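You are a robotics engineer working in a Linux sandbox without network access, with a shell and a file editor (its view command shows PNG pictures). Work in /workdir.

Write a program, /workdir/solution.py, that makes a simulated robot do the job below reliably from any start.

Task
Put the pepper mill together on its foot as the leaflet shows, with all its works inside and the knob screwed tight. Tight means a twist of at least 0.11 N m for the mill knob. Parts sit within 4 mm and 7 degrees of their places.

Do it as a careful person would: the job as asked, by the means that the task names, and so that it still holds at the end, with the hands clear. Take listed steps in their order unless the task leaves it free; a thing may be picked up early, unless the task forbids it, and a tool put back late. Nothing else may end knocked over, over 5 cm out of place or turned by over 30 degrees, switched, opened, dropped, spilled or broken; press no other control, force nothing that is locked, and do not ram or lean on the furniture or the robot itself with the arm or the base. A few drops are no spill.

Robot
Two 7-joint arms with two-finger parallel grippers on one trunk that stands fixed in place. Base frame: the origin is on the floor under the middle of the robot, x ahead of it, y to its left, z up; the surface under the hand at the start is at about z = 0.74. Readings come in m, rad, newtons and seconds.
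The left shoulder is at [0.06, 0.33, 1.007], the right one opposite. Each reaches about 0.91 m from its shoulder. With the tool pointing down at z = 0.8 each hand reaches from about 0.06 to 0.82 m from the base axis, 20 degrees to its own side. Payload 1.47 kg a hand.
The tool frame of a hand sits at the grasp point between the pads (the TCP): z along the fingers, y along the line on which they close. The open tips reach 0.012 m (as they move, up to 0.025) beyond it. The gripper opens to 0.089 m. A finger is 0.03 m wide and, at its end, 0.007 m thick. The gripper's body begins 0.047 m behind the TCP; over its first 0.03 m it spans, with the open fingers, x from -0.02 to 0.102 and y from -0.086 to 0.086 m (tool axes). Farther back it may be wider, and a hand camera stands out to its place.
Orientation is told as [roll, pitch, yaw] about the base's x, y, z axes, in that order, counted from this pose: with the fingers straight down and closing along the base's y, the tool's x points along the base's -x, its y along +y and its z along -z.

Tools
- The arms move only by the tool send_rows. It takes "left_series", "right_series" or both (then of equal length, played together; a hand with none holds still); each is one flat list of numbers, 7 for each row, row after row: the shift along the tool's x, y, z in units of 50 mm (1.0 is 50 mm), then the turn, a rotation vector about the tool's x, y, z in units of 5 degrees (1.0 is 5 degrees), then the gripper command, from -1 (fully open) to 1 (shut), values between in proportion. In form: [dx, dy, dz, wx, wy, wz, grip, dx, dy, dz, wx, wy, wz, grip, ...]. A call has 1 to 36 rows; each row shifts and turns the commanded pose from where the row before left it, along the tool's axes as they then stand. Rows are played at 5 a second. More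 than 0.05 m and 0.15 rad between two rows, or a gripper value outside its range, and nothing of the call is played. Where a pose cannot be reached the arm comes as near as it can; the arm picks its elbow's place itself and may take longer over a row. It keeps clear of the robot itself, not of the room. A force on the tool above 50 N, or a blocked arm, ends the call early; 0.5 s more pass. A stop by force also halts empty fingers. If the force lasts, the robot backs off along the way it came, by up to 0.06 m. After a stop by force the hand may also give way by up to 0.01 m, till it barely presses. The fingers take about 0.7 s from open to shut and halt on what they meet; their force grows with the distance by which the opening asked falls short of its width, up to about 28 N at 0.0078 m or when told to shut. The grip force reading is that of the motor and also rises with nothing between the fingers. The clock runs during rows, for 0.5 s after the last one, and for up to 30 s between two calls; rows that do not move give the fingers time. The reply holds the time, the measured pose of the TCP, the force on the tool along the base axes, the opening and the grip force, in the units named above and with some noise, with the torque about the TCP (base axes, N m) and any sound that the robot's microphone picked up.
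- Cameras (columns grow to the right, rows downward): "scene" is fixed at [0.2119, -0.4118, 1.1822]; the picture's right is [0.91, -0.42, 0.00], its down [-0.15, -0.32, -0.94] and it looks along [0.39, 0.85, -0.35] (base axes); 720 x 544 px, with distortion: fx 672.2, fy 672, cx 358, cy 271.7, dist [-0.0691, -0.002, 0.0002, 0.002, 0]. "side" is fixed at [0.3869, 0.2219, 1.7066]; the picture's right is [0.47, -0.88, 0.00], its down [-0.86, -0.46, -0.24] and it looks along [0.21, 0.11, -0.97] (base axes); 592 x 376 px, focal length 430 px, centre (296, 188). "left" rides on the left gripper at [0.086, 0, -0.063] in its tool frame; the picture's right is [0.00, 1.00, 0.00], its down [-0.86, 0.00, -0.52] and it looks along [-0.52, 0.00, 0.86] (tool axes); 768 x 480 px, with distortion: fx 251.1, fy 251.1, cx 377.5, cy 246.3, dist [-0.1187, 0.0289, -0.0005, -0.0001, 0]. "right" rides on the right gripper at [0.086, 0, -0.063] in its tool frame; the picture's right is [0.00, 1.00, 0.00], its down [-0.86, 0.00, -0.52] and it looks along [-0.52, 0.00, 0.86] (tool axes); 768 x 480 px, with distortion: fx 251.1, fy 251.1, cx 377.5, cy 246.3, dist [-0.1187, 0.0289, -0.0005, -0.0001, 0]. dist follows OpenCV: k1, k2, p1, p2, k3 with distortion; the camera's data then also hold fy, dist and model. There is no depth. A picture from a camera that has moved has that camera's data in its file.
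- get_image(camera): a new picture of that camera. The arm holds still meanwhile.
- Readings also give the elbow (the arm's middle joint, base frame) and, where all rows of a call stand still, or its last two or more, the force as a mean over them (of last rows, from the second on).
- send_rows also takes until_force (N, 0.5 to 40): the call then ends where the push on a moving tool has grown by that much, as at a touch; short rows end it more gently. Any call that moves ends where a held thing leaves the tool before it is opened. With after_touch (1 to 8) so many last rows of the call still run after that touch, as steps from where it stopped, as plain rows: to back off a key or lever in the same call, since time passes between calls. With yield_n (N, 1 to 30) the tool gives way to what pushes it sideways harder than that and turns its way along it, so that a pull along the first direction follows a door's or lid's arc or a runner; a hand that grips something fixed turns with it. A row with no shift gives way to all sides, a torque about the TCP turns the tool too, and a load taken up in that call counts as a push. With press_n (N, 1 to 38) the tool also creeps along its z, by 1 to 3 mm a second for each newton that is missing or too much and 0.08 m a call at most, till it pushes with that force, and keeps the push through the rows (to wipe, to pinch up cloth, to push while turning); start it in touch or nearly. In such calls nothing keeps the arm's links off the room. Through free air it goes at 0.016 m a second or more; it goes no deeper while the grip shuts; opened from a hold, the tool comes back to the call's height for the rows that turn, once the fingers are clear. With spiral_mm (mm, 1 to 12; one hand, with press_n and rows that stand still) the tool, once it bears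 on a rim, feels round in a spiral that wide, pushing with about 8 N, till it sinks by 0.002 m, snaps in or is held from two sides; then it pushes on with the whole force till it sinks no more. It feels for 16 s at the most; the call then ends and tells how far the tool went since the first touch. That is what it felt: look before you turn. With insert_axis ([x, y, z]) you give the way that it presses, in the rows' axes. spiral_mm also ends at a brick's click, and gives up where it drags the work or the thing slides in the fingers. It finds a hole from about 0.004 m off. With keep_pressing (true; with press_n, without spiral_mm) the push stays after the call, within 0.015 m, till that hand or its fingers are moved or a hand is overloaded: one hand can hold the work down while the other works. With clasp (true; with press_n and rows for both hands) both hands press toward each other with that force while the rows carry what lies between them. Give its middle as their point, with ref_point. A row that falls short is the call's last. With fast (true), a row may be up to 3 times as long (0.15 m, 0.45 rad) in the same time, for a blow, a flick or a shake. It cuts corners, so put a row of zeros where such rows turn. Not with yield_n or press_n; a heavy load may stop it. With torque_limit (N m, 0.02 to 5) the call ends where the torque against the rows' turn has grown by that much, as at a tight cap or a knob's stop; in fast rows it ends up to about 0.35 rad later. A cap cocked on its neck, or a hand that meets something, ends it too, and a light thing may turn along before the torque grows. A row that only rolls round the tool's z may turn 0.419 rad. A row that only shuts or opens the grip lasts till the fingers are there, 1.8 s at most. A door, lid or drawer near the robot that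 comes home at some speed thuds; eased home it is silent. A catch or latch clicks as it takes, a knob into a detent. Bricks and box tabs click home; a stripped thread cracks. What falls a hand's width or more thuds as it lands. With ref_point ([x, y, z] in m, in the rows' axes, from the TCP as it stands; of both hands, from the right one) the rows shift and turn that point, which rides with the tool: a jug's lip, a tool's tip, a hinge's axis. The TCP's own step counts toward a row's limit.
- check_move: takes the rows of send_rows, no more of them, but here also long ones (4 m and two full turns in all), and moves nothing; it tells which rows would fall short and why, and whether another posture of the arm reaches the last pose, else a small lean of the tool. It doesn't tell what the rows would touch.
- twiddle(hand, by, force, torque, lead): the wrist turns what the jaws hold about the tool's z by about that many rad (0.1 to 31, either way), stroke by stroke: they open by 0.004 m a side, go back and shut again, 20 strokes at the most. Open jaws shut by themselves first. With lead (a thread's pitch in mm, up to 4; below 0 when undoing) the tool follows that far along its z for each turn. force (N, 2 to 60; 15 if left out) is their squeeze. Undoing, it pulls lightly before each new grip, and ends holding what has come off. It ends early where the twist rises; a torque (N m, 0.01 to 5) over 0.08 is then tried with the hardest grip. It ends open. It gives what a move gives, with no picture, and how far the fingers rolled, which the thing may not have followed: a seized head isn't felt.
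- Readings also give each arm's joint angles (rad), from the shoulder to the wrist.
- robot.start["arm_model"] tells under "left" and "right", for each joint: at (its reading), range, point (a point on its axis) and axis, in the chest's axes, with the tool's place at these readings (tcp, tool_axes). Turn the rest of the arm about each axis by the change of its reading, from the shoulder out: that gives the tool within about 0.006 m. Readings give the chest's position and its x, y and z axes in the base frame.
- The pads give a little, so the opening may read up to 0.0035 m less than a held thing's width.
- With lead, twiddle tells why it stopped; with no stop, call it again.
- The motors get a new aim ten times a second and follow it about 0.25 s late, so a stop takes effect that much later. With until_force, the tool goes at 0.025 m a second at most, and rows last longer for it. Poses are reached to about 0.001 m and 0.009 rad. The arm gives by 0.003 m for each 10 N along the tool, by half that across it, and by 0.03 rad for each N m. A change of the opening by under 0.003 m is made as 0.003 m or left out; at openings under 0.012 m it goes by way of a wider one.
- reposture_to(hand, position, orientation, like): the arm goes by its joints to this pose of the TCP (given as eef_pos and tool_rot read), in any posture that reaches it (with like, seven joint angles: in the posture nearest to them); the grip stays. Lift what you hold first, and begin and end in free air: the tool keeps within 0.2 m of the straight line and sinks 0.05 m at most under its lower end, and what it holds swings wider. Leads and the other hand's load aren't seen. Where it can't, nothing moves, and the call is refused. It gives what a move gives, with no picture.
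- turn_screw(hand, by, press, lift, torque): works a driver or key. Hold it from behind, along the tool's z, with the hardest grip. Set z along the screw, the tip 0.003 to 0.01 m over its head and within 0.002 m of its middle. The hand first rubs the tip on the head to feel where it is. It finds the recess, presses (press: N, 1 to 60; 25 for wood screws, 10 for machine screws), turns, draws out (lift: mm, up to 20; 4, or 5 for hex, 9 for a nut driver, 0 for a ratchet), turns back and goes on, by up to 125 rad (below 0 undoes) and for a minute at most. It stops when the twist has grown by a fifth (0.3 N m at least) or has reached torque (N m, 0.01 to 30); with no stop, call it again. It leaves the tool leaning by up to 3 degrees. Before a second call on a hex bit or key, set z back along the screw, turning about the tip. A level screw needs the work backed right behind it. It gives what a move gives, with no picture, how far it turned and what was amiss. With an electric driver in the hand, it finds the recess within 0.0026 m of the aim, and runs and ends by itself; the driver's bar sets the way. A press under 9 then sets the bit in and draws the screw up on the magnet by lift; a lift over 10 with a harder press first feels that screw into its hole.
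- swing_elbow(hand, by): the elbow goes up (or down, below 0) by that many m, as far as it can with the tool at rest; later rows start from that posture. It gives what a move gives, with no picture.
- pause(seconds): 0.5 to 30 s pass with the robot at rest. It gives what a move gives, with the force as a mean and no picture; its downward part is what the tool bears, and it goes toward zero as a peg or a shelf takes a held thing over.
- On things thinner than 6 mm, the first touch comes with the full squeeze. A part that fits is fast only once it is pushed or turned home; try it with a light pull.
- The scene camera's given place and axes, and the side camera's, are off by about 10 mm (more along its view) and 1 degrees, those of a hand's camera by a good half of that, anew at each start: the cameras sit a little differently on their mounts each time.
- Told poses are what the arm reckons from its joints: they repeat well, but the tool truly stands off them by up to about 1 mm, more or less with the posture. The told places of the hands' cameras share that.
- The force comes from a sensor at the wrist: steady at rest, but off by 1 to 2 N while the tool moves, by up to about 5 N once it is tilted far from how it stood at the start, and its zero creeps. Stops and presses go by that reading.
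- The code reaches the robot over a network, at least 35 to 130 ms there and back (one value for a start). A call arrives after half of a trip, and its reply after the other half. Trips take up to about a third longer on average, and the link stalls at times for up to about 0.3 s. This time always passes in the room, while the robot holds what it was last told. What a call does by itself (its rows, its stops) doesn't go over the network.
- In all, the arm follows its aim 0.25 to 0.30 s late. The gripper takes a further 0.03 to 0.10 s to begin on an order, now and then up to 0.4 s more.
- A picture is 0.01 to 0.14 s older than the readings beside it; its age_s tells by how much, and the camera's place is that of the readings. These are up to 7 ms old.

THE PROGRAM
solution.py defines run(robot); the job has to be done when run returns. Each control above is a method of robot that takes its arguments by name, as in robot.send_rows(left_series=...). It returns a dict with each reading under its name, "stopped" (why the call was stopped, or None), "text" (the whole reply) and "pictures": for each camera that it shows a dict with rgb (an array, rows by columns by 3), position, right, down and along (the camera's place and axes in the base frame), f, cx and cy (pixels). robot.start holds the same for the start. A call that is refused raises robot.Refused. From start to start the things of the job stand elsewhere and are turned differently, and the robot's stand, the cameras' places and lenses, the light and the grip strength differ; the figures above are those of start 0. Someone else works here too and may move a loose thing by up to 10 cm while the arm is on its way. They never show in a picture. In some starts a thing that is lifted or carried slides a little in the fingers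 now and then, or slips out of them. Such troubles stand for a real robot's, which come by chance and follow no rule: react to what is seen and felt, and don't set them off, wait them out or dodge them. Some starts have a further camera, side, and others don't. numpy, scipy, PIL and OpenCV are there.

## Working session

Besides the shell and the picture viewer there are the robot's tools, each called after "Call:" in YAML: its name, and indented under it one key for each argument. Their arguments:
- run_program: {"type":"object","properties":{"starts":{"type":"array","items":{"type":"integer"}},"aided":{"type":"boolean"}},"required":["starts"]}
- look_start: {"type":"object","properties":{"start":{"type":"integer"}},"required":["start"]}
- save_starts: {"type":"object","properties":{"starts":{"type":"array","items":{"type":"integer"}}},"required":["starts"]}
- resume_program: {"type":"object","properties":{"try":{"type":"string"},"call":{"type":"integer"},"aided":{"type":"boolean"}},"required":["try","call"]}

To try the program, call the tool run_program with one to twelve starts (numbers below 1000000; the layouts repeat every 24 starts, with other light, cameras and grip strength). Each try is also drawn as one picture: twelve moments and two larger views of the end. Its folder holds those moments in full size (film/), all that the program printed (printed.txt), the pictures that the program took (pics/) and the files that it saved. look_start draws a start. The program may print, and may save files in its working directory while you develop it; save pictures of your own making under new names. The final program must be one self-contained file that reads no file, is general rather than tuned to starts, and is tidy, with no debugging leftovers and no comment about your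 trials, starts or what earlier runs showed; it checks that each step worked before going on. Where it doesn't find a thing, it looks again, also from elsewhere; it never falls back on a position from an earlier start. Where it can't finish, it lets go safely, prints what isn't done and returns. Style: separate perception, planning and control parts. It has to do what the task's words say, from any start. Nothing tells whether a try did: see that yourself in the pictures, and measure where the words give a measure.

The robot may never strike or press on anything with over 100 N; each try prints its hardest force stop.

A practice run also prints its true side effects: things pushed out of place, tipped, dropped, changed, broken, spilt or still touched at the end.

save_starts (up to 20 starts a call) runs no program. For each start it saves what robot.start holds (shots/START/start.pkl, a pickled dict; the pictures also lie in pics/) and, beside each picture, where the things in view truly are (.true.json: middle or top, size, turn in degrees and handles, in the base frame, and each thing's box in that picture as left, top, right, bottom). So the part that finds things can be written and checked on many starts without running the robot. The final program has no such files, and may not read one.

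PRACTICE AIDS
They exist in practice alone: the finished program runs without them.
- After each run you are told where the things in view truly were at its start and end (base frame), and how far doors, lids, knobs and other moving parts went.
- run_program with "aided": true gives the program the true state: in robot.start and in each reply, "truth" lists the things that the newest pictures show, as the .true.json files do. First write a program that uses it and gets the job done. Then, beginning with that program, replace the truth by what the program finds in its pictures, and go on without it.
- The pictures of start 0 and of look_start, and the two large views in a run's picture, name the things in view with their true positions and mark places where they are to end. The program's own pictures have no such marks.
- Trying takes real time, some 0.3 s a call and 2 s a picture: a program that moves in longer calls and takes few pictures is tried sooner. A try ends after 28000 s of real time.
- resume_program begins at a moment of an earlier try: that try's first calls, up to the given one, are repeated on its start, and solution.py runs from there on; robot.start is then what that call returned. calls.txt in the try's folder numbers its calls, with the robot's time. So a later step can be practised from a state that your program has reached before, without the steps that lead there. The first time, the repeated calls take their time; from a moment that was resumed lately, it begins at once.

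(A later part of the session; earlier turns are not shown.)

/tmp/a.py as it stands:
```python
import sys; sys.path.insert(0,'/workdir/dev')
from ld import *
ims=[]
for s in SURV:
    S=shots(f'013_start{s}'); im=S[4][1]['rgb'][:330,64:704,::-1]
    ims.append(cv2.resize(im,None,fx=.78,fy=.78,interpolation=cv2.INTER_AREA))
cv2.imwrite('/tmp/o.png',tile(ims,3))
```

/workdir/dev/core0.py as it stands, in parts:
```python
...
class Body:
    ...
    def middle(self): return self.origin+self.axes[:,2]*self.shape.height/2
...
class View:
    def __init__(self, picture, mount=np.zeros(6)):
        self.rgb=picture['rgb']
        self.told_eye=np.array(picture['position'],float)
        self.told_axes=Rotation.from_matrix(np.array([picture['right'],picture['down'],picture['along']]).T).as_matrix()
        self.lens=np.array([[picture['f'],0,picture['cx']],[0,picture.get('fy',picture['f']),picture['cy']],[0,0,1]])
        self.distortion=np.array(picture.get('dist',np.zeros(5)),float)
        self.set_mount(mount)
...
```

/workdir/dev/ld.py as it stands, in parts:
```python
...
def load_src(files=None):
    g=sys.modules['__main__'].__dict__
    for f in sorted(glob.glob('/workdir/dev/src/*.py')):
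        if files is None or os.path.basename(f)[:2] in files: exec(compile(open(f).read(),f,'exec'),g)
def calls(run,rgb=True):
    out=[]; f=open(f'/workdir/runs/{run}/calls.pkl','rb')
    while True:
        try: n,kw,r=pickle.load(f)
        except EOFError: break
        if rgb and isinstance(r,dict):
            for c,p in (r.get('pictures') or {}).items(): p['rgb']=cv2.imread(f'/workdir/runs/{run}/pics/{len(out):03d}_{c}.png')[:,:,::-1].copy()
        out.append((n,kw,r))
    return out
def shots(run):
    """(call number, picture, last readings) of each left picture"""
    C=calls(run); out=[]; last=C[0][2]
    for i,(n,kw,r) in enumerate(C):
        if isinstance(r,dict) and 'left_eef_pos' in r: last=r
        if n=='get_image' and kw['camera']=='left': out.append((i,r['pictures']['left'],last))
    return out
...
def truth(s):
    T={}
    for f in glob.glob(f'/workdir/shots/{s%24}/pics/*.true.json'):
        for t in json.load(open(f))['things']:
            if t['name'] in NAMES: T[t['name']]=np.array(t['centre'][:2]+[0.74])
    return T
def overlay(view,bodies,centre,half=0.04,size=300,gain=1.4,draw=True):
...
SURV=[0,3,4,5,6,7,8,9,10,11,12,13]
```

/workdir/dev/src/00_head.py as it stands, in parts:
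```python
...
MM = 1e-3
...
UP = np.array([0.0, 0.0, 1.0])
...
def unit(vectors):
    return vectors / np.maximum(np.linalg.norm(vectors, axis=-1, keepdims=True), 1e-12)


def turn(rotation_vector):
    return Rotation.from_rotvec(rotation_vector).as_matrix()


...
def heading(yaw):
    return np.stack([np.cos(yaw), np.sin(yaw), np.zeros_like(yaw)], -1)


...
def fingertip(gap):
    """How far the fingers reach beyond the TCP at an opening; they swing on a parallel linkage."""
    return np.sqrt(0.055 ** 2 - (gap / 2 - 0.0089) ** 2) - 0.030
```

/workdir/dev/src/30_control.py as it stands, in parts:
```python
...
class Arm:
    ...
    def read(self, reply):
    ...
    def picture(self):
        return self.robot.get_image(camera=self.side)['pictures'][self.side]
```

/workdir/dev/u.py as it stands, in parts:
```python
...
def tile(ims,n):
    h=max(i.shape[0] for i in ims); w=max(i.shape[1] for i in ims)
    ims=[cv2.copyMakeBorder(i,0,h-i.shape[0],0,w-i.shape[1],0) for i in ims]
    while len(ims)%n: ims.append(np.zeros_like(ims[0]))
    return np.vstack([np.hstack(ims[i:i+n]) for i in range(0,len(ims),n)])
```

View /tmp/o.png

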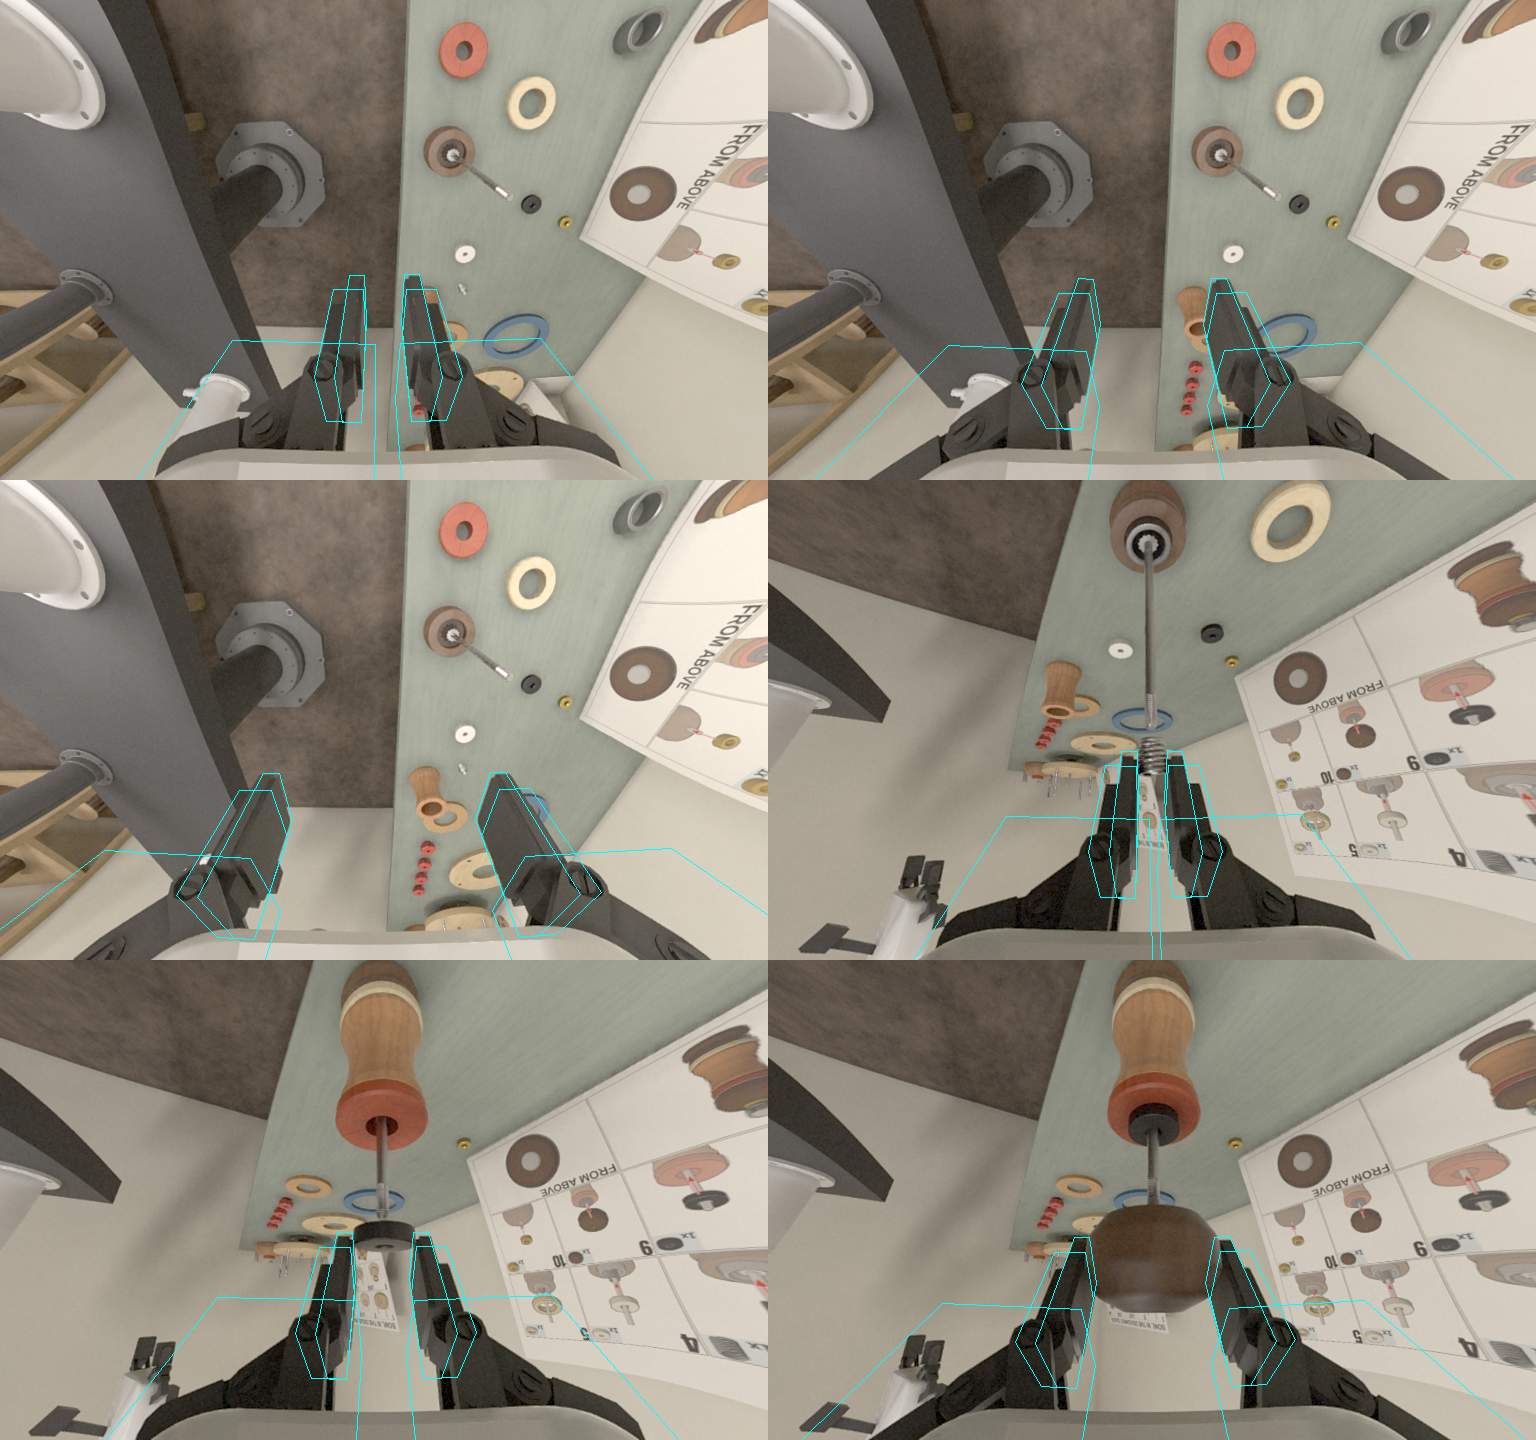

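```bash
cd /workdir; ls runs/013_start0/pics | tr '\n' ' '; cat runs/013_start0/calls.txt | tr '\n' ';'
```

```text
000_left.json 000_left.png 000_right.json 000_right.png 000_scene.json 000_scene.png 000_side.json 000_side.png 004_left.json 004_left.png 006_left.json 006_left.png 009_left.json 009_left.png 011_left.json 011_left.png 014_left.json 014_left.png 016_left.json 016_left.png 019_left.json 019_left.png 1 3.6 s send_rows;2 6.5 s send_rows;3 6.6 s get_image;4 9.6 s send_rows;5 9.7 s get_image;6 13.4 s send_rows;7 13.5 s get_image;8 17.3 s send_rows;9 17.4 s get_image;10 20.1 s send_rows;11 20.2 s get_image;12 22.8 s send_rows;13 22.9 s get_image;14 26.4 s send_rows;15 26.5 s get_image;
```

```bash
cd /workdir; python3 - <<'EOF'
s=open('dev/ld.py').read()
s=s.replace("""    out=[]; f=open(""","""    files={c:iter(sorted(glob.glob(f'/workdir/runs/{run}/pics/*_{c}.png'),key=lambda n:int(os.path.basename(n).split('_')[0]))) for c in('left','right','scene','side')}
    out=[]; f=open(""")
s=s.replace("cv2.imread(f'/workdir/runs/{run}/pics/{len(out):03d}_{c}.png')","cv2.imread(next(files[c]))")
open('dev/ld.py','w').write(s)
EOF
python3 /tmp/a.py && echo ok
```

```text
ok
```

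View /tmp/o.png

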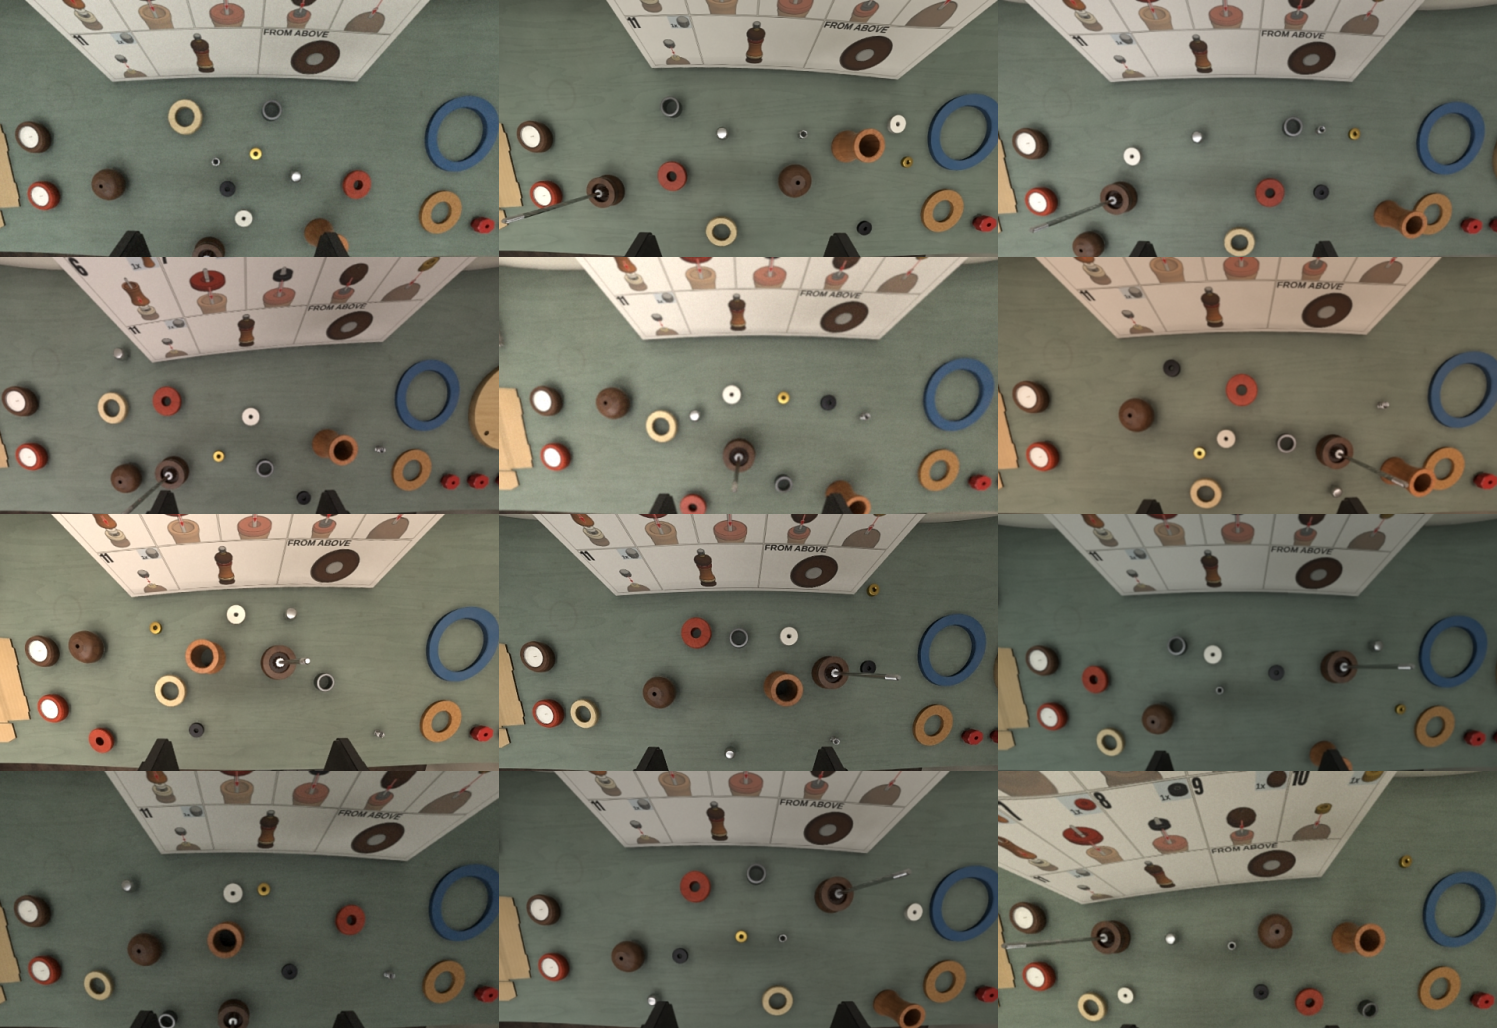

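```bash
cd /workdir/dev/src; cat >> 00_head.py <<'EOF'

class Lathe:
    """A turned shape: closed (radius, height) profiles, each listed counter-clockwise."""

    def __init__(self, *profiles):
        self.profiles = [np.asarray(profile, float) for profile in profiles]
        self.start = np.vstack(self.profiles)
        self.end = np.vstack([np.roll(profile, -1, 0) for profile in self.profiles])
        before = np.vstack([np.roll(profile, 1, 0) for profile in self.profiles])
        self.normal = unit((self.end - self.start)[:, ::-1] * [1, -1])
        self.normal_before = unit((self.start - before)[:, ::-1] * [1, -1])
        self.radius, self.height = self.start.max(0)

    @cached_property
    def surface(self):
        """Points spread evenly over the surface, and their normals."""
        index = np.arange(600)
        area = np.linalg.norm(self.end - self.start, axis=1) * (self.start + self.end)[:, 0]
        segment = np.searchsorted(np.cumsum(area) / area.sum(), (index + 0.5) / len(index))
        share, outward = (0.15 + 0.7 * (index * 0.7549 % 1))[:, None], heading(index * 2.39996)
        place = self.start[segment] * (1 - share) + self.end[segment] * share
        return [pair[:, :1] * outward + pair[:, 1:] * UP for pair in (place, self.normal[segment])]

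    def contour(self, eye, spacing):
        """Points and tangents of the outlines and creases that face an eye, in the shape's frame."""
        far, bearing = np.hypot(*eye[:2]), np.arctan2(eye[1], eye[0])
        points, tangents = [np.zeros((0, 3))], [np.zeros((0, 3))]
        for start, end, normal, before in zip(self.start, self.end, self.normal, self.normal_before):
            if start[0] > 0:
                count = int(np.clip(2 * np.pi * start[0] / spacing, 16, 96))
                angles = (np.arange(count) + 0.5) * 2 * np.pi / count
                sight = np.stack([far * np.cos(angles) - start[0], np.full(count, eye[2] - start[1])], 1)
                front, front_before = sight @ normal > 0, sight @ before > 0
                angles = angles[(front != front_before) | (front & (normal @ before < 0.5))] + bearing
                points.append(start[0] * heading(angles) + start[1] * UP)
                tangents.append(heading(angles + np.pi / 2))
            grazing = normal @ start - normal[1] * eye[2]
            if start[0] + end[0] > 0 and abs(grazing) < abs(normal[0]) * far:
                count = max(1, round(np.linalg.norm(end - start) / spacing))
                line = start + (end - start) * ((np.arange(count) + 0.5) / count)[:, None]
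                for angle in bearing + np.array([-1, 1]) * np.arccos(grazing / (normal[0] * far)):
                    plane = np.array([heading(angle), UP])
                    points.append(line @ plane)
                    tangents.append(np.tile(unit(end - start) @ plane, (count, 1)))
        return np.vstack(points), np.vstack(tangents)

    def hits(self, points, ways, skip):
        """How far each ray goes, beyond skip, until it meets the shape; inf for a miss."""
        (outward, upward), level = self.normal.T, (self.normal * self.start).sum(1)
        (x, y, z), (dx, dy, dz) = points.T[:, :, None], ways.T[:, :, None]
        rest, fall, span = level - upward * z, -upward * dz, self.end - self.start
        a = outward ** 2 * (dx * dx + dy * dy) - fall ** 2
        b = outward ** 2 * (x * dx + y * dy) - rest * fall
        c = outward ** 2 * (x * x + y * y) - rest ** 2
        nearest = np.full(a.shape, np.inf)
        with np.errstate(all='ignore'):
            root = np.where(outward == 0, 0, np.sqrt(b * b - a * c))
            for length in ((-b - root) / a, (-b + root) / a):
                radius = np.hypot(x + length * dx, y + length * dy) - self.start[:, 0]
                height = z + length * dz - self.start[:, 1]
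                share = (radius * span[:, 0] + height * span[:, 1]) / (span ** 2).sum(1)
                met = (np.abs(share - 0.5) <= 0.5) & (np.abs(radius * outward + height * upward) < 1e-6)
                nearest = np.where(met & (length > skip) & (length < nearest), length, nearest)
        return nearest.min(1)


class Body:
    """A turned shape somewhere in the room, given by its middle and the direction of its axis."""

    def __init__(self, shape, middle, axis=UP):
        self.shape, self.middle, self.axis = shape, np.array(middle, float), unit(np.array(axis, float))
        self.base = self.middle - self.axis * shape.height / 2
        across = unit(np.cross(np.eye(3)[np.argmin(np.abs(self.axis))], self.axis))
        self.axes = np.stack([across, np.cross(self.axis, across), self.axis], 1)

    def moved(self, twist):
        """Shifted by the first three numbers and turned about its middle by the last three."""
        return Body(self.shape, self.middle + twist[:3], turn(twist[3:]) @ self.axis)

    def hides(self, points, eye):
        sight = eye - points
        length, ways = np.linalg.norm(sight, axis=1), unit(sight)
        hidden = (np.linalg.norm(np.cross(self.middle - points, ways), axis=1)
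                  < np.hypot(self.shape.radius, self.shape.height / 2))
        hidden[hidden] = self.shape.hits((points[hidden] - self.base) @ self.axes, ways[hidden] @ self.axes,
                                         skip=1.5 * MM) < length[hidden]
        return hidden

EOF
cat > 05_parts.py <<'EOF'

# ======================================================================================
# The mill's parts
# ======================================================================================

@dataclass(frozen=True, eq=False)
class Part:
    name: str
    shape: Lathe
    colour: tuple


def profile(*corners):
    return Lathe(np.array(corners) * MM)


def ring(bore, outside, height):
    return profile((bore, 0), (outside, 0), (outside, height), (bore, height))

PARTS=[
Part('mill foot',profile((0,0),(26,0),(29,5),(28.5,9),(25,17),(27.5,24),(27.5,30),(17,30),(17,20),(11,20),(6,34),(3,34),(3,175),(0,175)),(0,0,0)),
Part('ring burr',ring(12,16,18),(0,0,0)),
Part('mill spring',ring(4.5,7,16),(0,0,0)),
Part('shaft guide',ring(3.7,15.5,9),(0,0,0)),
Part('maple band',ring(17,28.3,12),(0,0,0)),
Part('mill barrel',profile((17,0),(26.5,0),(27.5,5),(23,20),(21,38),(22.5,56),(25,64),(25,70),(17,70)),(0,0,0)),
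Part('mill collar',profile((9,0),(16,0),(16,6),(25.3,6),(25.3,16),(9,16)),(0,0,0)),
Part('drive disc',ring(4,14,8),(0,0,0)),
Part('mill head',profile((15,0),(22,0),(26.5,7),(28.3,17),(26,27),(20,34),(12,38),(4,38),(4,9),(15,9)),(0,0,0)),
Part('brass spacer',ring(3.7,10,8),(0,0,0)),
Part('mill knob',profile((0,0),(8,0),(8,3),(11,4),(11,15),(8,19.5),(0,19.5)),(0,0,0)),
]
EOF
cat > 10_perception.py <<'EOF'

# ======================================================================================
# Perception
# ======================================================================================

def sample(image, pixels):
    """An image's values at (column, row) places; zero outside of it."""
    flat = np.reshape(pixels, (-1, 2)).astype(np.float32)
    grid = np.vstack([flat, np.zeros((1024 - len(flat) % 1024, 2), np.float32)]).reshape(-1, 1024, 2)
    values = cv2.remap(image, grid, None, cv2.INTER_LINEAR).reshape(-1, *image.shape[2:])
    return values[:len(flat)].reshape(np.shape(pixels)[:-1] + image.shape[2:])


def chroma(tones):
    return tones - tones.mean(-1, keepdims=True)


class Setting:
    """What all pictures share: how the camera sits on its mount, and the bench's height and tint."""

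    def __init__(self):
        self.mount, self.bench, self.tint = np.zeros(6), 0.74, None


class View:
    """A picture from the hand's camera, with the place of the hand that took it."""

    def __init__(self, picture, setting, tcp, tool, gap):
        self.rgb, self.setting, self.tcp, self.tool, self.gap = picture['rgb'], setting, tcp, tool, gap
        self.told_eye = np.array(picture['position'], float)
        self.told_axes = Rotation.from_matrix(np.array([picture[k] for k in ('right', 'down', 'along')]).T).as_matrix()
        self.lens = np.array([[picture['f'], 0, picture['cx']],
                              [0, picture.get('fy', picture['f']), picture['cy']], [0, 0, 1]])
        self.distortion = np.array(picture.get('dist', np.zeros(5)), float)
        self.remount(setting.mount)

    def remount(self, mount):
        self.eye = self.told_eye + self.told_axes @ mount[:3]
        self.axes = self.told_axes @ turn(mount[3:])
        self.__dict__.pop('clear', None)

    def project(self, points):
        local = (points - self.eye) @ self.axes
        x, y = np.moveaxis(local[..., :2] / np.maximum(local[..., 2:], 1e-6), -1, 0)
        k1, k2, p1, p2, k3 = self.distortion
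        square = np.minimum(x * x + y * y, 4.0)
        gain = 1 + square * (k1 + square * (k2 + square * k3))
        bent = np.stack([x * gain + 2 * p1 * x * y + p2 * (square + 2 * x * x),
                         y * gain + 2 * p2 * x * y + p1 * (square + 2 * y * y)], -1)
        return np.clip(bent * self.lens.diagonal()[:2] + self.lens[:2, 2], -9999, 9999)

    def onto_level(self, pixels, height):
        """Where the rays through pixels meet a level plane."""
        flat = cv2.undistortPointsIter(np.reshape(pixels, (-1, 1, 2)).astype(float), self.lens, self.distortion,
                                       None, None, (cv2.TERM_CRITERIA_COUNT, 20, 0))[:, 0]
        rays = np.c_[flat, np.ones(len(flat))] @ self.axes.T
        return self.eye + rays * (height - self.eye[2]) / np.minimum(rays[:, 2:], -1e-6)

    @cached_property
    def clear(self):
        """1 where the picture shows the room, 0 on its rim and where the hand is in the way."""
        mask = np.zeros(self.rgb.shape[:2], np.float32)
        mask[4:-4, 4:-4] = 1
        inner, tip = self.gap / 2, fingertip(self.gap)
        boxes = [((-0.015, 0.015), (inner, inner + 0.008), (-0.05, tip)),
                 ((-0.015, 0.015), (inner, inner + 0.016), (-0.05, tip - 0.01)),
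                 ((-0.018, 0.018), (inner, inner + 0.044), (-0.07, tip - 0.04)),
                 ((-0.024, 0.024), (0, 0.06), (-0.07, -0.045))]
        for box, side in itertools.product(boxes, (-1, 1)):
            corners = np.array(list(itertools.product(*box))) * [1, side, 1] @ self.tool.T + self.tcp
            cv2.fillConvexPoly(mask, cv2.convexHull(self.project(corners).round().astype(np.int32)), 0)
        return cv2.erode(mask, np.ones((7, 7)))

    def shows(self, points, others=()):
        seen = sample(self.clear, self.project(points)) > 0.5
        for other in others:
            seen[seen] = ~other.hides(points[seen], self.eye)
        return seen

    @cached_property
    def tone(self):
        return np.log(cv2.GaussianBlur(self.rgb.astype(np.float32), (0, 0), 0.7) + 12)

    @cached_property
    def gradients(self):
        across, down = (cv2.Sobel(self.tone, cv2.CV_32F, *order, scale=1 / 8) for order in ((1, 0), (0, 1)))
        return np.dstack([(across * across).mean(2), (across * down).mean(2), (down * down).mean(2)])

    def edge(self, pixels, normals):
        """Strength of the edges at pixels, as far as they run across the given normals."""
        xx, xy, yy = np.moveaxis(sample(self.gradients, pixels), -1, 0)
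        x, y = np.moveaxis(normals, -1, 0)
        return np.sqrt(np.maximum((x * x - y * y) * (xx - yy) + 4 * x * y * xy, 0))


def outline(view, body, others=()):
    """The visible edges of a body: their points, their pixels and their normals in the picture."""
    spacing = 2 * np.linalg.norm(body.middle - view.eye) / view.lens[0, 0]
    points, tangents = body.shape.contour((view.eye - body.base) @ body.axes, spacing)
    points, tangents = points @ body.axes.T + body.base, tangents @ body.axes.T
    seen = view.shows(points, (body, *others))
    points, tangents = points[seen], tangents[seen]
    pixels = view.project(points)
    return points, pixels, unit((view.project(points + 1e-4 * tangents) - pixels)[:, ::-1] * [1, -1])


def pixel_shifts(view, body, points, moves):
    """How far each of a body's points goes in the picture with each of the moves."""
    flow = moves[:, None, :3] + np.cross(moves[:, None, 3:], points - body.middle)
    return (view.project(points + 0.01 * flow) - view.project(points)) / 0.01


def nearest_edges(view, pixels, normals, width):
    """The distance along each normal to the picture's edge, and how distinct that edge is."""
    steps = np.arange(-3, 3.01, 0.25)
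    strength = view.edge(pixels[:, None] + normals[:, None] * steps[:, None], normals[:, None])
    strength = ndimage.gaussian_filter1d(strength, 1.2, axis=1, mode='nearest')
    inner = strength[:, 1:-1]
    peak = (inner > strength[:, :-2]) & (inner >= strength[:, 2:])
    best, rows = (inner * peak * np.exp(-0.5 * (steps[1:-1] / width) ** 2)).argmax(1), np.arange(len(pixels))
    low, top, high = (strength[rows, best + k] for k in range(3))
    vertex = np.clip((low - high) / np.minimum(2 * (low - 2 * top + high), -1e-9), -0.5, 0.5)
    return steps[best + 1] + 0.25 * vertex, peak[rows, best] * top ** 2 / (top ** 2 + 0.025 ** 2)


def align(views, body, moves, others=()):
    """Moves a body by up to each of the twists until its outline lies on the pictures' edges.

    Returns the body and the share of its outline that the pictures bear out.
    """
    moves = np.array(moves, float)
    traces = [(view, *outline(view, body, others)) for view in views]
    traces = [(view, pixels, normals, pixel_shifts(view, body, points, moves))
              for view, points, pixels, normals in traces if len(points) >= 12]
    if not traces:
        return body, 0.0
    travel = np.max([np.linalg.norm(shifts, axis=2).mean(1) for *_, shifts in traces], 0)
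    travel *= min(1, (3000 / np.prod(2 * travel + 2)) ** (1 / len(moves)))
    grid = np.array(list(itertools.product(*[np.linspace(-1, 1, 2 * int(count) + 3) for count in travel])))
    score = np.zeros(len(grid))
    for view, pixels, normals, shifts in traces:
        some = np.linspace(0, len(pixels) - 1, min(len(pixels), 150)).astype(int)
        strength = view.edge(pixels[some] + np.tensordot(grid, shifts[:, some], 1), normals[some])
        score += (strength / (strength + 0.05)).sum(1)
    total = grid[np.argmax(score)]
    body = body.moved(total @ moves)
    for width in (1.5, 1.0, 0.8):
        terms = []
        for view, *_ in traces:
            points, pixels, normals = outline(view, body, others)
            terms.append(np.vstack([*nearest_edges(view, pixels, normals, width),
                                    (pixel_shifts(view, body, points, moves) * normals).sum(2)]))
        terms, step = np.hstack(terms), np.zeros(len(moves))
        gaps, weights, slopes = terms[0], terms[1], terms[2:]
        for _ in range(4):
            trust = weights * np.exp(-0.5 * ((gaps - step @ slopes) / width) ** 2)
            step = np.linalg.solve(slopes * trust @ slopes.T + np.eye(len(moves)), slopes * trust @ gaps - total)
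        total, body = total + step, body.moved(step @ moves)
    return body, float(trust.sum() / max(len(trust), 12))


def slides(reach, *directions):
    return [np.r_[reach * np.asarray(direction), 0, 0, 0] for direction in directions or np.eye(3)[:2]]

EOF
cd /workdir; cat >> dev/ld.py <<'EOF'
def mkview(pic,read,setting):
    m=sys.modules['__main__']
    R=m.Rotation.from_euler('xyz',read['left_tool_rot']).as_matrix()@m.TOOL_DOWN
    return m.View(pic,setting,np.array(read['left_eef_pos']),R,read['left_finger_gap'])
EOF
cat > dev/cal1.py <<'EOF'
import sys; sys.path.insert(0,'/workdir/dev')
from ld import *
load_src(['00','05','10'])
def calibrate_t(views,T,rounds=3):
    mount=np.zeros(6); N=[p for p in PARTS[1:]]; pos={p.name:T[p.name].copy() for p in PARTS}
    for rnd in range(rounds):
        obs=[]
        for i,v in enumerate(views):
            v.remount(mount)
            for k,p in enumerate(N):
                b=Body(p.shape,pos[p.name]+UP*p.shape.height/2); d=b.middle-v.eye
                if not v.shows(b.middle+0.03*heading(np.arange(8)*np.pi/4)).all() or np.linalg.norm(d)>0.45: continue
                a=unit(np.cross(d,v.axes[:,1])); c=unit(np.cross(d,a))
                b2,sup=align([v],b,slides(0.016 if rnd==0 else 0.003,a,c))
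                if sup>0.45: obs.append((i,k,v.project(b2.middle),sup))
        def res(x):
            for v in views: v.remount(x[:6])
            r=[views[i].project(np.r_[x[7+2*k:9+2*k],x[6]+N[k].shape.height/2])-uv for i,k,uv,s in obs]
            return np.r_[np.ravel(r),(x[6]-0.74)/0.002,(x[7:]-np.ravel([T[p.name][:2] for p in N]))/0.02]
        x0=np.r_[mount,0.74,np.ravel([pos[p.name][:2] for p in N])]
        x=least_squares(res,x0,loss='soft_l1',f_scale=0.4,x_scale=1e-3).x
        mount=x[:6]; pos.update({p.name:np.r_[x[7+2*k:9+2*k],x[6]] for k,p in enumerate(N)})
        r=res(x)[:2*len(obs)].reshape(-1,2)
    e=np.array([(pos[p.name]-T[p.name])[:2]*1e3 for p in N])
    print('obs',len(obs),'mm',mount[:3]*1e3,'deg',np.degrees(mount[3:]),'z0 %.1f'%(x[6]*1e3),'px %.2f'%np.median(np.linalg.norm(r,axis=1)),'err',e.mean(0),e.std(0))
    b,s=align(views,Body(PARTS[0].shape,np.r_[T['mill foot'][:2],x[6]+0.0875]),slides(0.003)); pos['mill foot']=b.base
    return mount,pos
if __name__=='__main__':
    out={}
    for s in SURV:
        st=Setting(); views=[mkview(p,r,st) for i,p,r in shots(f'013_start{s}')]
        out[s]=calibrate_t(views,truth(s))
    pickle.dump(out,open('/workdir/dev/cal13.pkl','wb'))
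EOF
time python3 dev/cal1.py
```

```text
obs 45 mm [8.07 2.94 6.64] deg [-0.2  -0.15 -0.17] z0 738.8 px 0.35 err [ 1.74 -1.27] [0.78 0.63]
obs 41 mm [2.58 2.27 5.05] deg [-0.47 -0.49 -0.23] z0 739.6 px 0.28 err [-1.16 -1.42] [0.26 0.26]
obs 40 mm [ 5.65 -4.5  -3.31] deg [-0.01  0.11 -0.04] z0 740.4 px 0.32 err [0.42 1.41] [0.76 0.73]
obs 39 mm [ -2.23  -1.34 -13.66] deg [0.07 0.16 0.1 ] z0 740.0 px 0.27 err [0.14 1.31] [0.59 0.84]
obs 38 mm [-2.59 -2.2  -9.17] deg [-0.02 -0.33  0.18] z0 739.9 px 0.32 err [-0.96 -1.24] [0.8  0.95]
obs 42 mm [-2.43 -1.33  8.61] deg [-0.3  -0.11  0.35] z0 740.0 px 0.16 err [-1.06 -1.09] [0.44 0.45]
obs 37 mm [-4.74  4.67 -3.47] deg [-0.71  0.18  0.15] z0 740.0 px 0.16 err [-0.3   1.33] [0.5  0.88]
obs 42 mm [ 1.63  0.77 -7.25] deg [0.08 0.44 0.07] z0 739.7 px 0.21 err [-0.32 -1.36] [0.45 0.22]
obs 33 mm [-1.52 -2.68 -8.83] deg [-0.16  0.04  0.34] z0 739.4 px 0.24 err [-0.91 -1.41] [0.47 1.48]
obs 40 mm [-0.25 -0.17  8.83] deg [-0.23 -0.11 -0.09] z0 739.7 px 0.20 err [ 0.12 -1.  ] [0.73 0.73]
obs 40 mm [-4.22  1.32 -0.82] deg [-0.64 -0.73 -0.03] z0 739.8 px 0.21 err [-0.72  0.16] [0.8  0.34]
obs 37 mm [ 6.8  -6.19  9.87] deg [ 0.38  0.05 -0.  ] z0 740.1 px 0.24 err [0.64 0.64] [0.66 0.69]
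real	0m20.788s
user	0m21.043s
sys	0m0.148s
```

```bash
cd /workdir; cat > dev/s1.py <<'EOF'
def start1(runs=('004','005','006','008')):
    mount,pos=pickle.load(open('/workdir/dev/cal1.pkl','rb')); st=Setting(); st.mount=mount; out=[]
    for r in runs:
        for l in pickle.load(open(f'/workdir/runs/{r}_start1/log.pkl','rb')):
            if l['arm']=='left': out.append((l['tag'],View(l['pic'],st,l['pose'][0],l['pose'][1],l['read']['left_finger_gap'])))
    return out,pos
PD={p.name:p for p in PARTS}
def up(n,base): return Body(PD[n].shape,np.array(base)+UP*PD[n].shape.height/2)
EOF
cat > /tmp/a.py <<'EOF'
import sys; sys.path.insert(0,'/workdir/dev')
from ld import *
load_src(['00','05','10']); exec(open('dev/s1.py').read())
V,pos=start1(); D=dict(V); ims=[]
for tag,n,dz,h in [('foot low','mill foot',-0.068,0.045),('ring burr over','mill foot',-0.068,0.045),('foot top','mill foot',-0.068,0.045),('ring burr over','mill foot',0.075,0.02),('mill knob near','mill knob',0,0.018),('mill barrel near','mill barrel',0,0.05),('mill head near','mill head',0,0.04),('mill spring near','mill spring',0,0.014),('ring burr near','ring burr',0,0.025)]:
    v=D[tag]; b,s=align([v],up(n,pos[n]),slides(0.004))
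    c=b.middle+UP*dz
    ims+=[overlay(v,[b],c,h,250,draw=False),overlay(v,[b],c,h,250)]
cv2.imwrite('/tmp/o.png',tile(ims,6))
EOF
python3 /tmp/a.py
```

```text
(no output)
```

View /tmp/o.png

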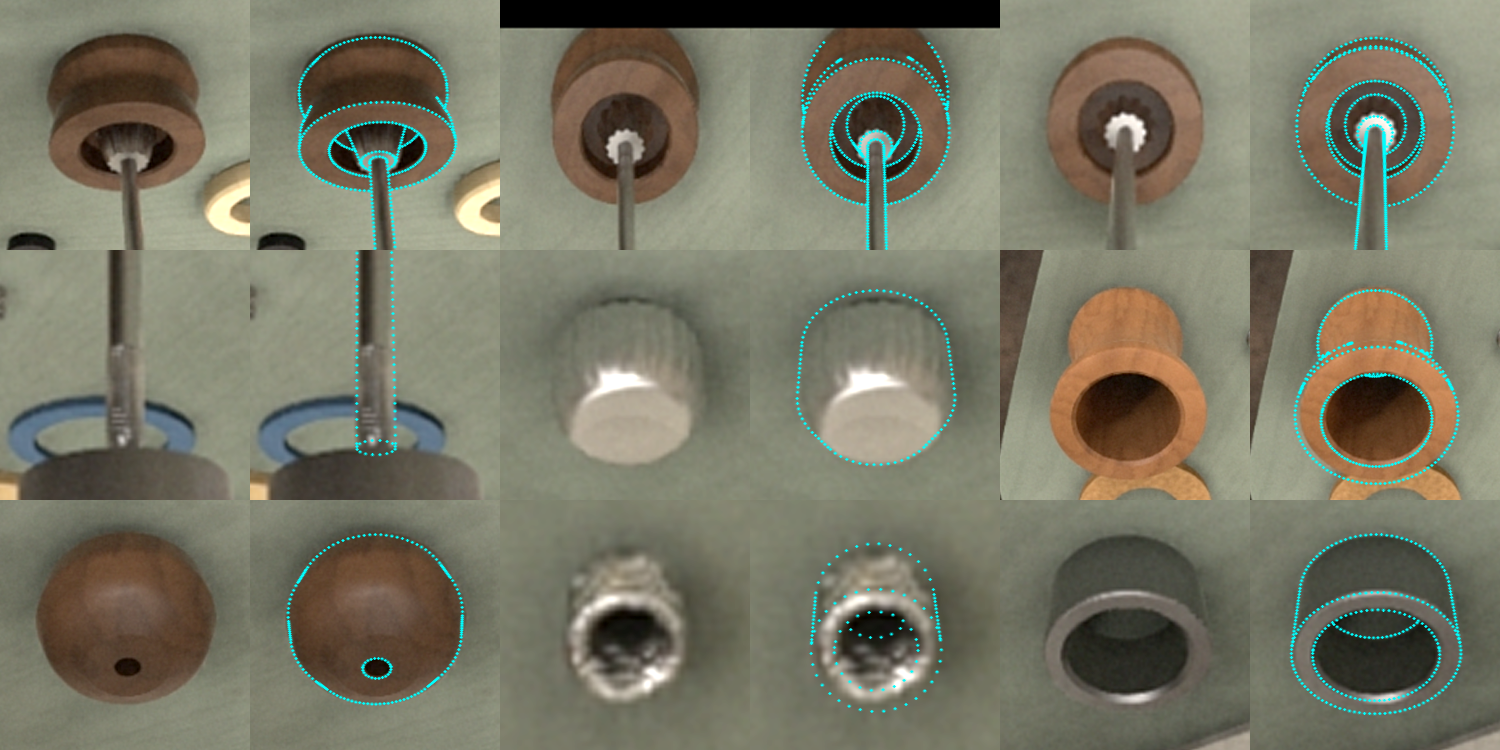

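```bash
cd /workdir; cat > dev/fitprof.py <<'EOF'
import sys; sys.path.insert(0,'/workdir/dev')
from ld import *
load_src(['00','05','10']); exec(open('dev/s1.py').read())
V,pos1=start1(('004','005','006'))
data={n:[] for n in PD}
for tag,v in V:
    for n in PD:
        if tag in(n+' near',n+' open') or (n=='mill foot' and tag in('foot low','foot top','ring burr over')) or (tag.endswith('near') and np.linalg.norm(v.eye-pos1[n])<0.22): data[n].append((v,pos1[n],3))
cal=pickle.load(open('dev/cal13.pkl','rb'))
for s in SURV[:8]:
    st=Setting(); st.mount=cal[s][0]
    for i,p,r in shots(f'013_start{s}'):
        v=mkview(p,r,st)
        for n in PD:
            if np.linalg.norm(v.eye-cal[s][1][n])<0.38: data[n].append((v,cal[s][1][n],1))
init={'mill barrel':[(17,0),(26,0),(27.5,4),(26.5,11),(23,23),(21.3,36),(22,50),(24.5,63),(24.5,70),(17,70)],
'mill foot':[(0,0),(27,0),(29,3),(29,9),(25,17),(27,23),(27,30),(17,30),(17,20),(11,20),(6,34),(3,34),(3,175),(0,175)],
'mill spring':[(4.3,0),(6.5,0),(6.5,16),(4.3,16)],'mill knob':[(0,0),(9,0),(10.7,3),(10.7,16),(8.5,19.5),(0,19.5)]}
for n in PD:
    P0=np.array(init[n])*MM if n in init else PD[n].shape.start.copy(); P=P0.copy(); K=len(P)
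    for it in range(4):
        sh=Lathe(P); H=np.zeros((2*K,2*K)); g=np.zeros(2*K); sups=[]
        for v,base,w in data[n]:
            b=Body(sh,base+UP*sh.height/2); d=b.middle-v.eye
            if not v.shows(b.middle[None])[0]: continue
            a=unit(np.cross(d,UP)); c=unit(np.cross(d,a)); mv=np.array(slides(0.003,a,c) if n!='mill foot' else slides(0.003))
            b,sup=align([v],b,mv)
            if sup<0.3: continue
            sups.append(sup)
            pts,px,nr=outline(v,b); off,wt=nearest_edges(v,px,nr,1.3); wt=wt*np.exp(-.5*(off/1.3)**2)*w
            loc=pts-b.base; rz=np.c_[np.hypot(*loc[:,:2].T),loc[:,2]]; rad=unit(loc*[1,1,0])
            span=sh.end-sh.start; t=np.clip(((rz[:,None]-sh.start)*span).sum(2)/(span**2).sum(1),0,1)
            k=np.linalg.norm(sh.start+t[...,None]*span-rz[:,None],axis=2).argmin(1); t=t[np.arange(len(k)),k]
            J=np.zeros((len(k),K,2))
            for j,dirn in enumerate((rad,UP)):
                s_=((v.project(pts+1e-4*dirn)-px)*nr).sum(1)/0.1
                J[np.arange(len(k)),k,j]+=s_*(1-t); J[np.arange(len(k)),(k+1)%K,j]+=s_*t
            J=J.reshape(len(k),-1); N=(pixel_shifts(v,b,pts,mv)*nr).sum(2).T
            M=np.linalg.inv(N.T*wt@N+np.eye(2)); JN=J.T*wt@N
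            H+=J.T*wt@J-JN@M@JN.T; g+=J.T*wt@off-JN@M@(N.T*wt@off)
        pr=np.full((K,2),25.); pr[(P0[:,1]==0)|(P0[:,1]==P0[:,1].max()),1]=1e7; pr[P0[:,0]==0,0]=1e9; pr=pr.ravel()
        P=P+np.linalg.solve(H+np.diag(pr),g-pr*(P-P0).ravel()/MM).reshape(K,2)*MM; P[P0[:,0]==0,0]=0
    print(n,len(sups),'%.2f'%np.mean(sups),[tuple(x) for x in np.round(P/MM,1).tolist()])
EOF
time python3 dev/fitprof.py
```

```text
mill foot 23 0.73 [(0.0, -0.0), (27.2, -0.0), (28.6, 3.0), (29.4, 9.2), (25.0, 17.0), (26.4, 23.1), (27.4, 30.3), (17.0, 29.6), (18.3, 19.2), (10.0, 19.8), (7.1, 34.5), (2.4, 34.4), (2.7, 175.0), (0.0, 175.0)]
ring burr 25 0.76 [(12.9, 0.0), (15.3, 0.0), (15.7, 18.0), (11.5, 18.0)]
mill spring 27 0.59 [(4.5, -0.0), (5.7, -0.0), (6.1, 16.0), (4.1, 16.0)]
shaft guide 26 0.83 [(4.2, 0.0), (15.0, 0.0), (15.5, 9.0), (3.2, 9.0)]
maple band 25 0.76 [(17.9, 0.0), (27.6, 0.0), (28.3, 12.0), (16.3, 12.0)]
mill barrel 24 0.82 [(16.6, -0.0), (26.9, -0.0), (27.5, 4.3), (25.4, 10.6), (21.7, 22.6), (20.2, 36.0), (20.6, 50.3), (23.5, 63.6), (23.9, 70.0), (15.9, 70.0)]
mill collar 23 0.75 [(9.1, 0.0), (14.6, 0.0), (16.0, 6.0), (24.7, 6.2), (25.2, 16.0), (9.0, 16.0)]
drive disc 24 0.81 [(4.1, 0.0), (13.2, 0.0), (13.9, 8.0), (4.5, 8.0)]
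mill head 22 0.84 [(15.0, -0.0), (21.5, -0.0), (27.0, 7.9), (28.3, 18.0), (25.8, 27.5), (21.4, 33.2), (11.9, 38.0), (3.3, 38.0), (3.9, 9.0), (15.0, 9.0)]
brass spacer 21 0.84 [(4.2, 0.0), (9.2, 0.0), (9.9, 8.0), (3.2, 8.0)]
mill knob 19 0.54 [(0.0, -0.0), (9.4, -0.0), (10.8, 2.8), (9.9, 15.7), (8.2, 19.5), (0.0, 19.5)]
real	0m12.151s
user	0m11.390s
sys	0m0.933s
```

```bash
cd /workdir; python3 - <<'EOF'
s=open('dev/src/05_parts.py').read()
s=s[:s.index('PARTS=[')]+'''PARTS=[
Part('mill foot',profile((0,0),(27.2,0),(28.8,3),(29,9),(25,17),(26.5,23),(27.2,30),(17,30),(17,20),(10,20),(7,34),(2.7,34),(2.7,175),(0,175)),(0,0,0)),
Part('ring burr',ring(11.7,15.7,18),(0,0,0)),
Part('mill spring',ring(4.2,6.2,16),(0,0,0)),
Part('shaft guide',ring(3.3,15.3,9),(0,0,0)),
Part('maple band',ring(16.5,28.1,12),(0,0,0)),
Part('mill barrel',profile((16.3,0),(26.9,0),(27.5,4),(25.4,10.6),(21.7,22.6),(20.2,36),(20.6,50),(23.5,63.6),(23.9,70),(16.3,70)),(0,0,0)),
Part('mill collar',profile((9,0),(15.3,0),(15.3,6),(25.1,6),(25.1,16),(9,16)),(0,0,0)),
Part('drive disc',ring(4.3,13.8,8),(0,0,0)),
Part('mill head',profile((15,0),(21.5,0),(27,8),(28.2,18),(25.8,27.5),(21.4,33.2),(12,38),(3.5,38),(3.5,9),(15,9)),(0,0,0)),
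Part('brass spacer',ring(3.3,9.8,8),(0,0,0)),
Part('mill knob',profile((0,0),(9.4,0),(10.8,3),(10.5,15.7),(8.3,19.5),(0,19.5)),(0,0,0)),
]
'''
open('dev/src/05_parts.py','w').write(s)
EOF
python3 dev/cal1.py | cut -c1-150 | awk '{print $1,$2,$(NF-9),$(NF-8),$(NF-7),$(NF-6),$(NF-5),$(NF-4),$(NF-3),$(NF-2),$(NF-1),$NF}'
cat > /tmp/a.py <<'EOF'
import sys; sys.path.insert(0,'/workdir/dev')
from ld import *
load_src(['00','05','10']); exec(open('dev/s1.py').read())
cal=pickle.load(open('dev/cal13.pkl','rb')); ims=[]
for s in SURV:
    st=Setting(); st.mount=cal[s][0]; V=[mkview(p,r,st) for i,p,r in shots(f'013_start{s}')]
    g=np.stack(np.meshgrid(np.linspace(.5,.75,20),np.linspace(0,.55,30),[.74]),-1).reshape(-1,3)
    med=np.array([np.median(sample(v.tone,v.project(g[v.shows(g)])),0) for v in V])
    print(s,np.round(chroma(med).mean(0),3),np.round(chroma(med).std(0),3),med.mean(1))
    if s in(5,10,8):
        for v in(V[1],V[4]):
            t=cv2.GaussianBlur(v.tone,(0,0),0.8); d=np.linalg.norm(chroma(t)-chroma(med).mean(0),axis=2)
            lum=v.tone.mean(2); bg=cv2.medianBlur(np.uint8(lum*45),41)/45.
            im=np.dstack([np.clip(d/0.08,0,1),np.clip(d/0.08,0,1)*.5,np.clip(np.abs(lum-bg)/0.3,0,1)])*255*(0.5+.5*v.clear[...,None])
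            ims.append(im.astype(np.uint8)[:380])
cv2.imwrite('/tmp/o.png',tile(ims,2))
EOF
python3 /tmp/a.py
```

```text
obs 49 z0 738.8 px 0.31 err [ 1.75 -1.26] [0.7 0.6]
obs 41 ] z0 739.1 px 0.24 err [-1.12 -1.35] [0.33 0.29]
obs 41 -0.03] z0 740.1 px 0.27 err [0.48 1.42] [0.68 0.77]
obs 40 ] z0 739.7 px 0.21 err [0.1 1.44] [0.48 0.55]
obs 38 0.17] z0 739.7 px 0.33 err [-0.8 -1.31] [0.86 1.05]
obs 44 0.36] z0 739.7 px 0.17 err [-1.03 -0.88] [0.56 0.91]
obs 39 0.14] z0 740.1 px 0.18 err [-0.5 1.54] [0.45 0.35]
obs 42 0.06] z0 739.8 px 0.14 err [-0.36 -1.33] [0.47 0.26]
obs 34 0.38] z0 739.5 px 0.22 err [-0.88 -1.56] [0.49 0.85]
obs 41 ] z0 739.6 px 0.17 err [-0.06 -0.96] [0.34 0.54]
obs 40 -0.03] z0 739.9 px 0.19 err [-0.84 0.12] [0.79 0.52]
obs 38 0.01] z0 740.2 px 0.20 err [0.56 0.54] [0.69 0.89]
0 [-0.01  0.06 -0.05] [0. 0. 0.] [4.65 4.78 4.68 4.7  4.78 4.79 4.76]
3 [ 0.01  0.06 -0.07] [0. 0. 0.] [4.76 4.75 4.65 4.83 4.76 4.89 4.78]
4 [ 0.    0.05 -0.05] [0. 0. 0.] [4.7  4.78 4.66 4.78 4.77 4.78 4.72]
5 [ 0.03  0.04 -0.07] [0. 0. 0.] [4.73 4.73 4.63 4.77 4.69 4.76 4.63]
6 [ 0.03  0.05 -0.08] [0. 0. 0.] [4.74 4.73 4.73 4.85 4.87 4.86 4.84]
7 [ 0.09  0.05 -0.14] [0. 0. 0.] [4.77 4.77 4.69 4.79 4.73 4.84 4.78]
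8 [ 0.05  0.05 -0.11] [0. 0. 0.] [4.93 4.93 4.89 4.84 4.89 4.89 4.89]
9 [ 0.01  0.05 -0.07] [0. 0. 0.] [4.67 4.67 4.6  4.7  4.64 4.72 4.64]
10 [-0.02  0.07 -0.05] [0. 0. 0.] [4.68 4.55 4.41 4.7  4.51 4.64 4.62]
11 [ 0.    0.06 -0.06] [0. 0. 0.] [4.52 4.61 4.43 4.56 4.48 4.56 4.52]
12 [ 0.    0.06 -0.06] [0. 0. 0.] [4.59 4.57 4.48 4.59 4.58 4.71 4.65]
13 [ 0.03  0.07 -0.09] [0. 0. 0.] [4.6  4.6  4.45 4.67 4.62 4.65 4.68]
```

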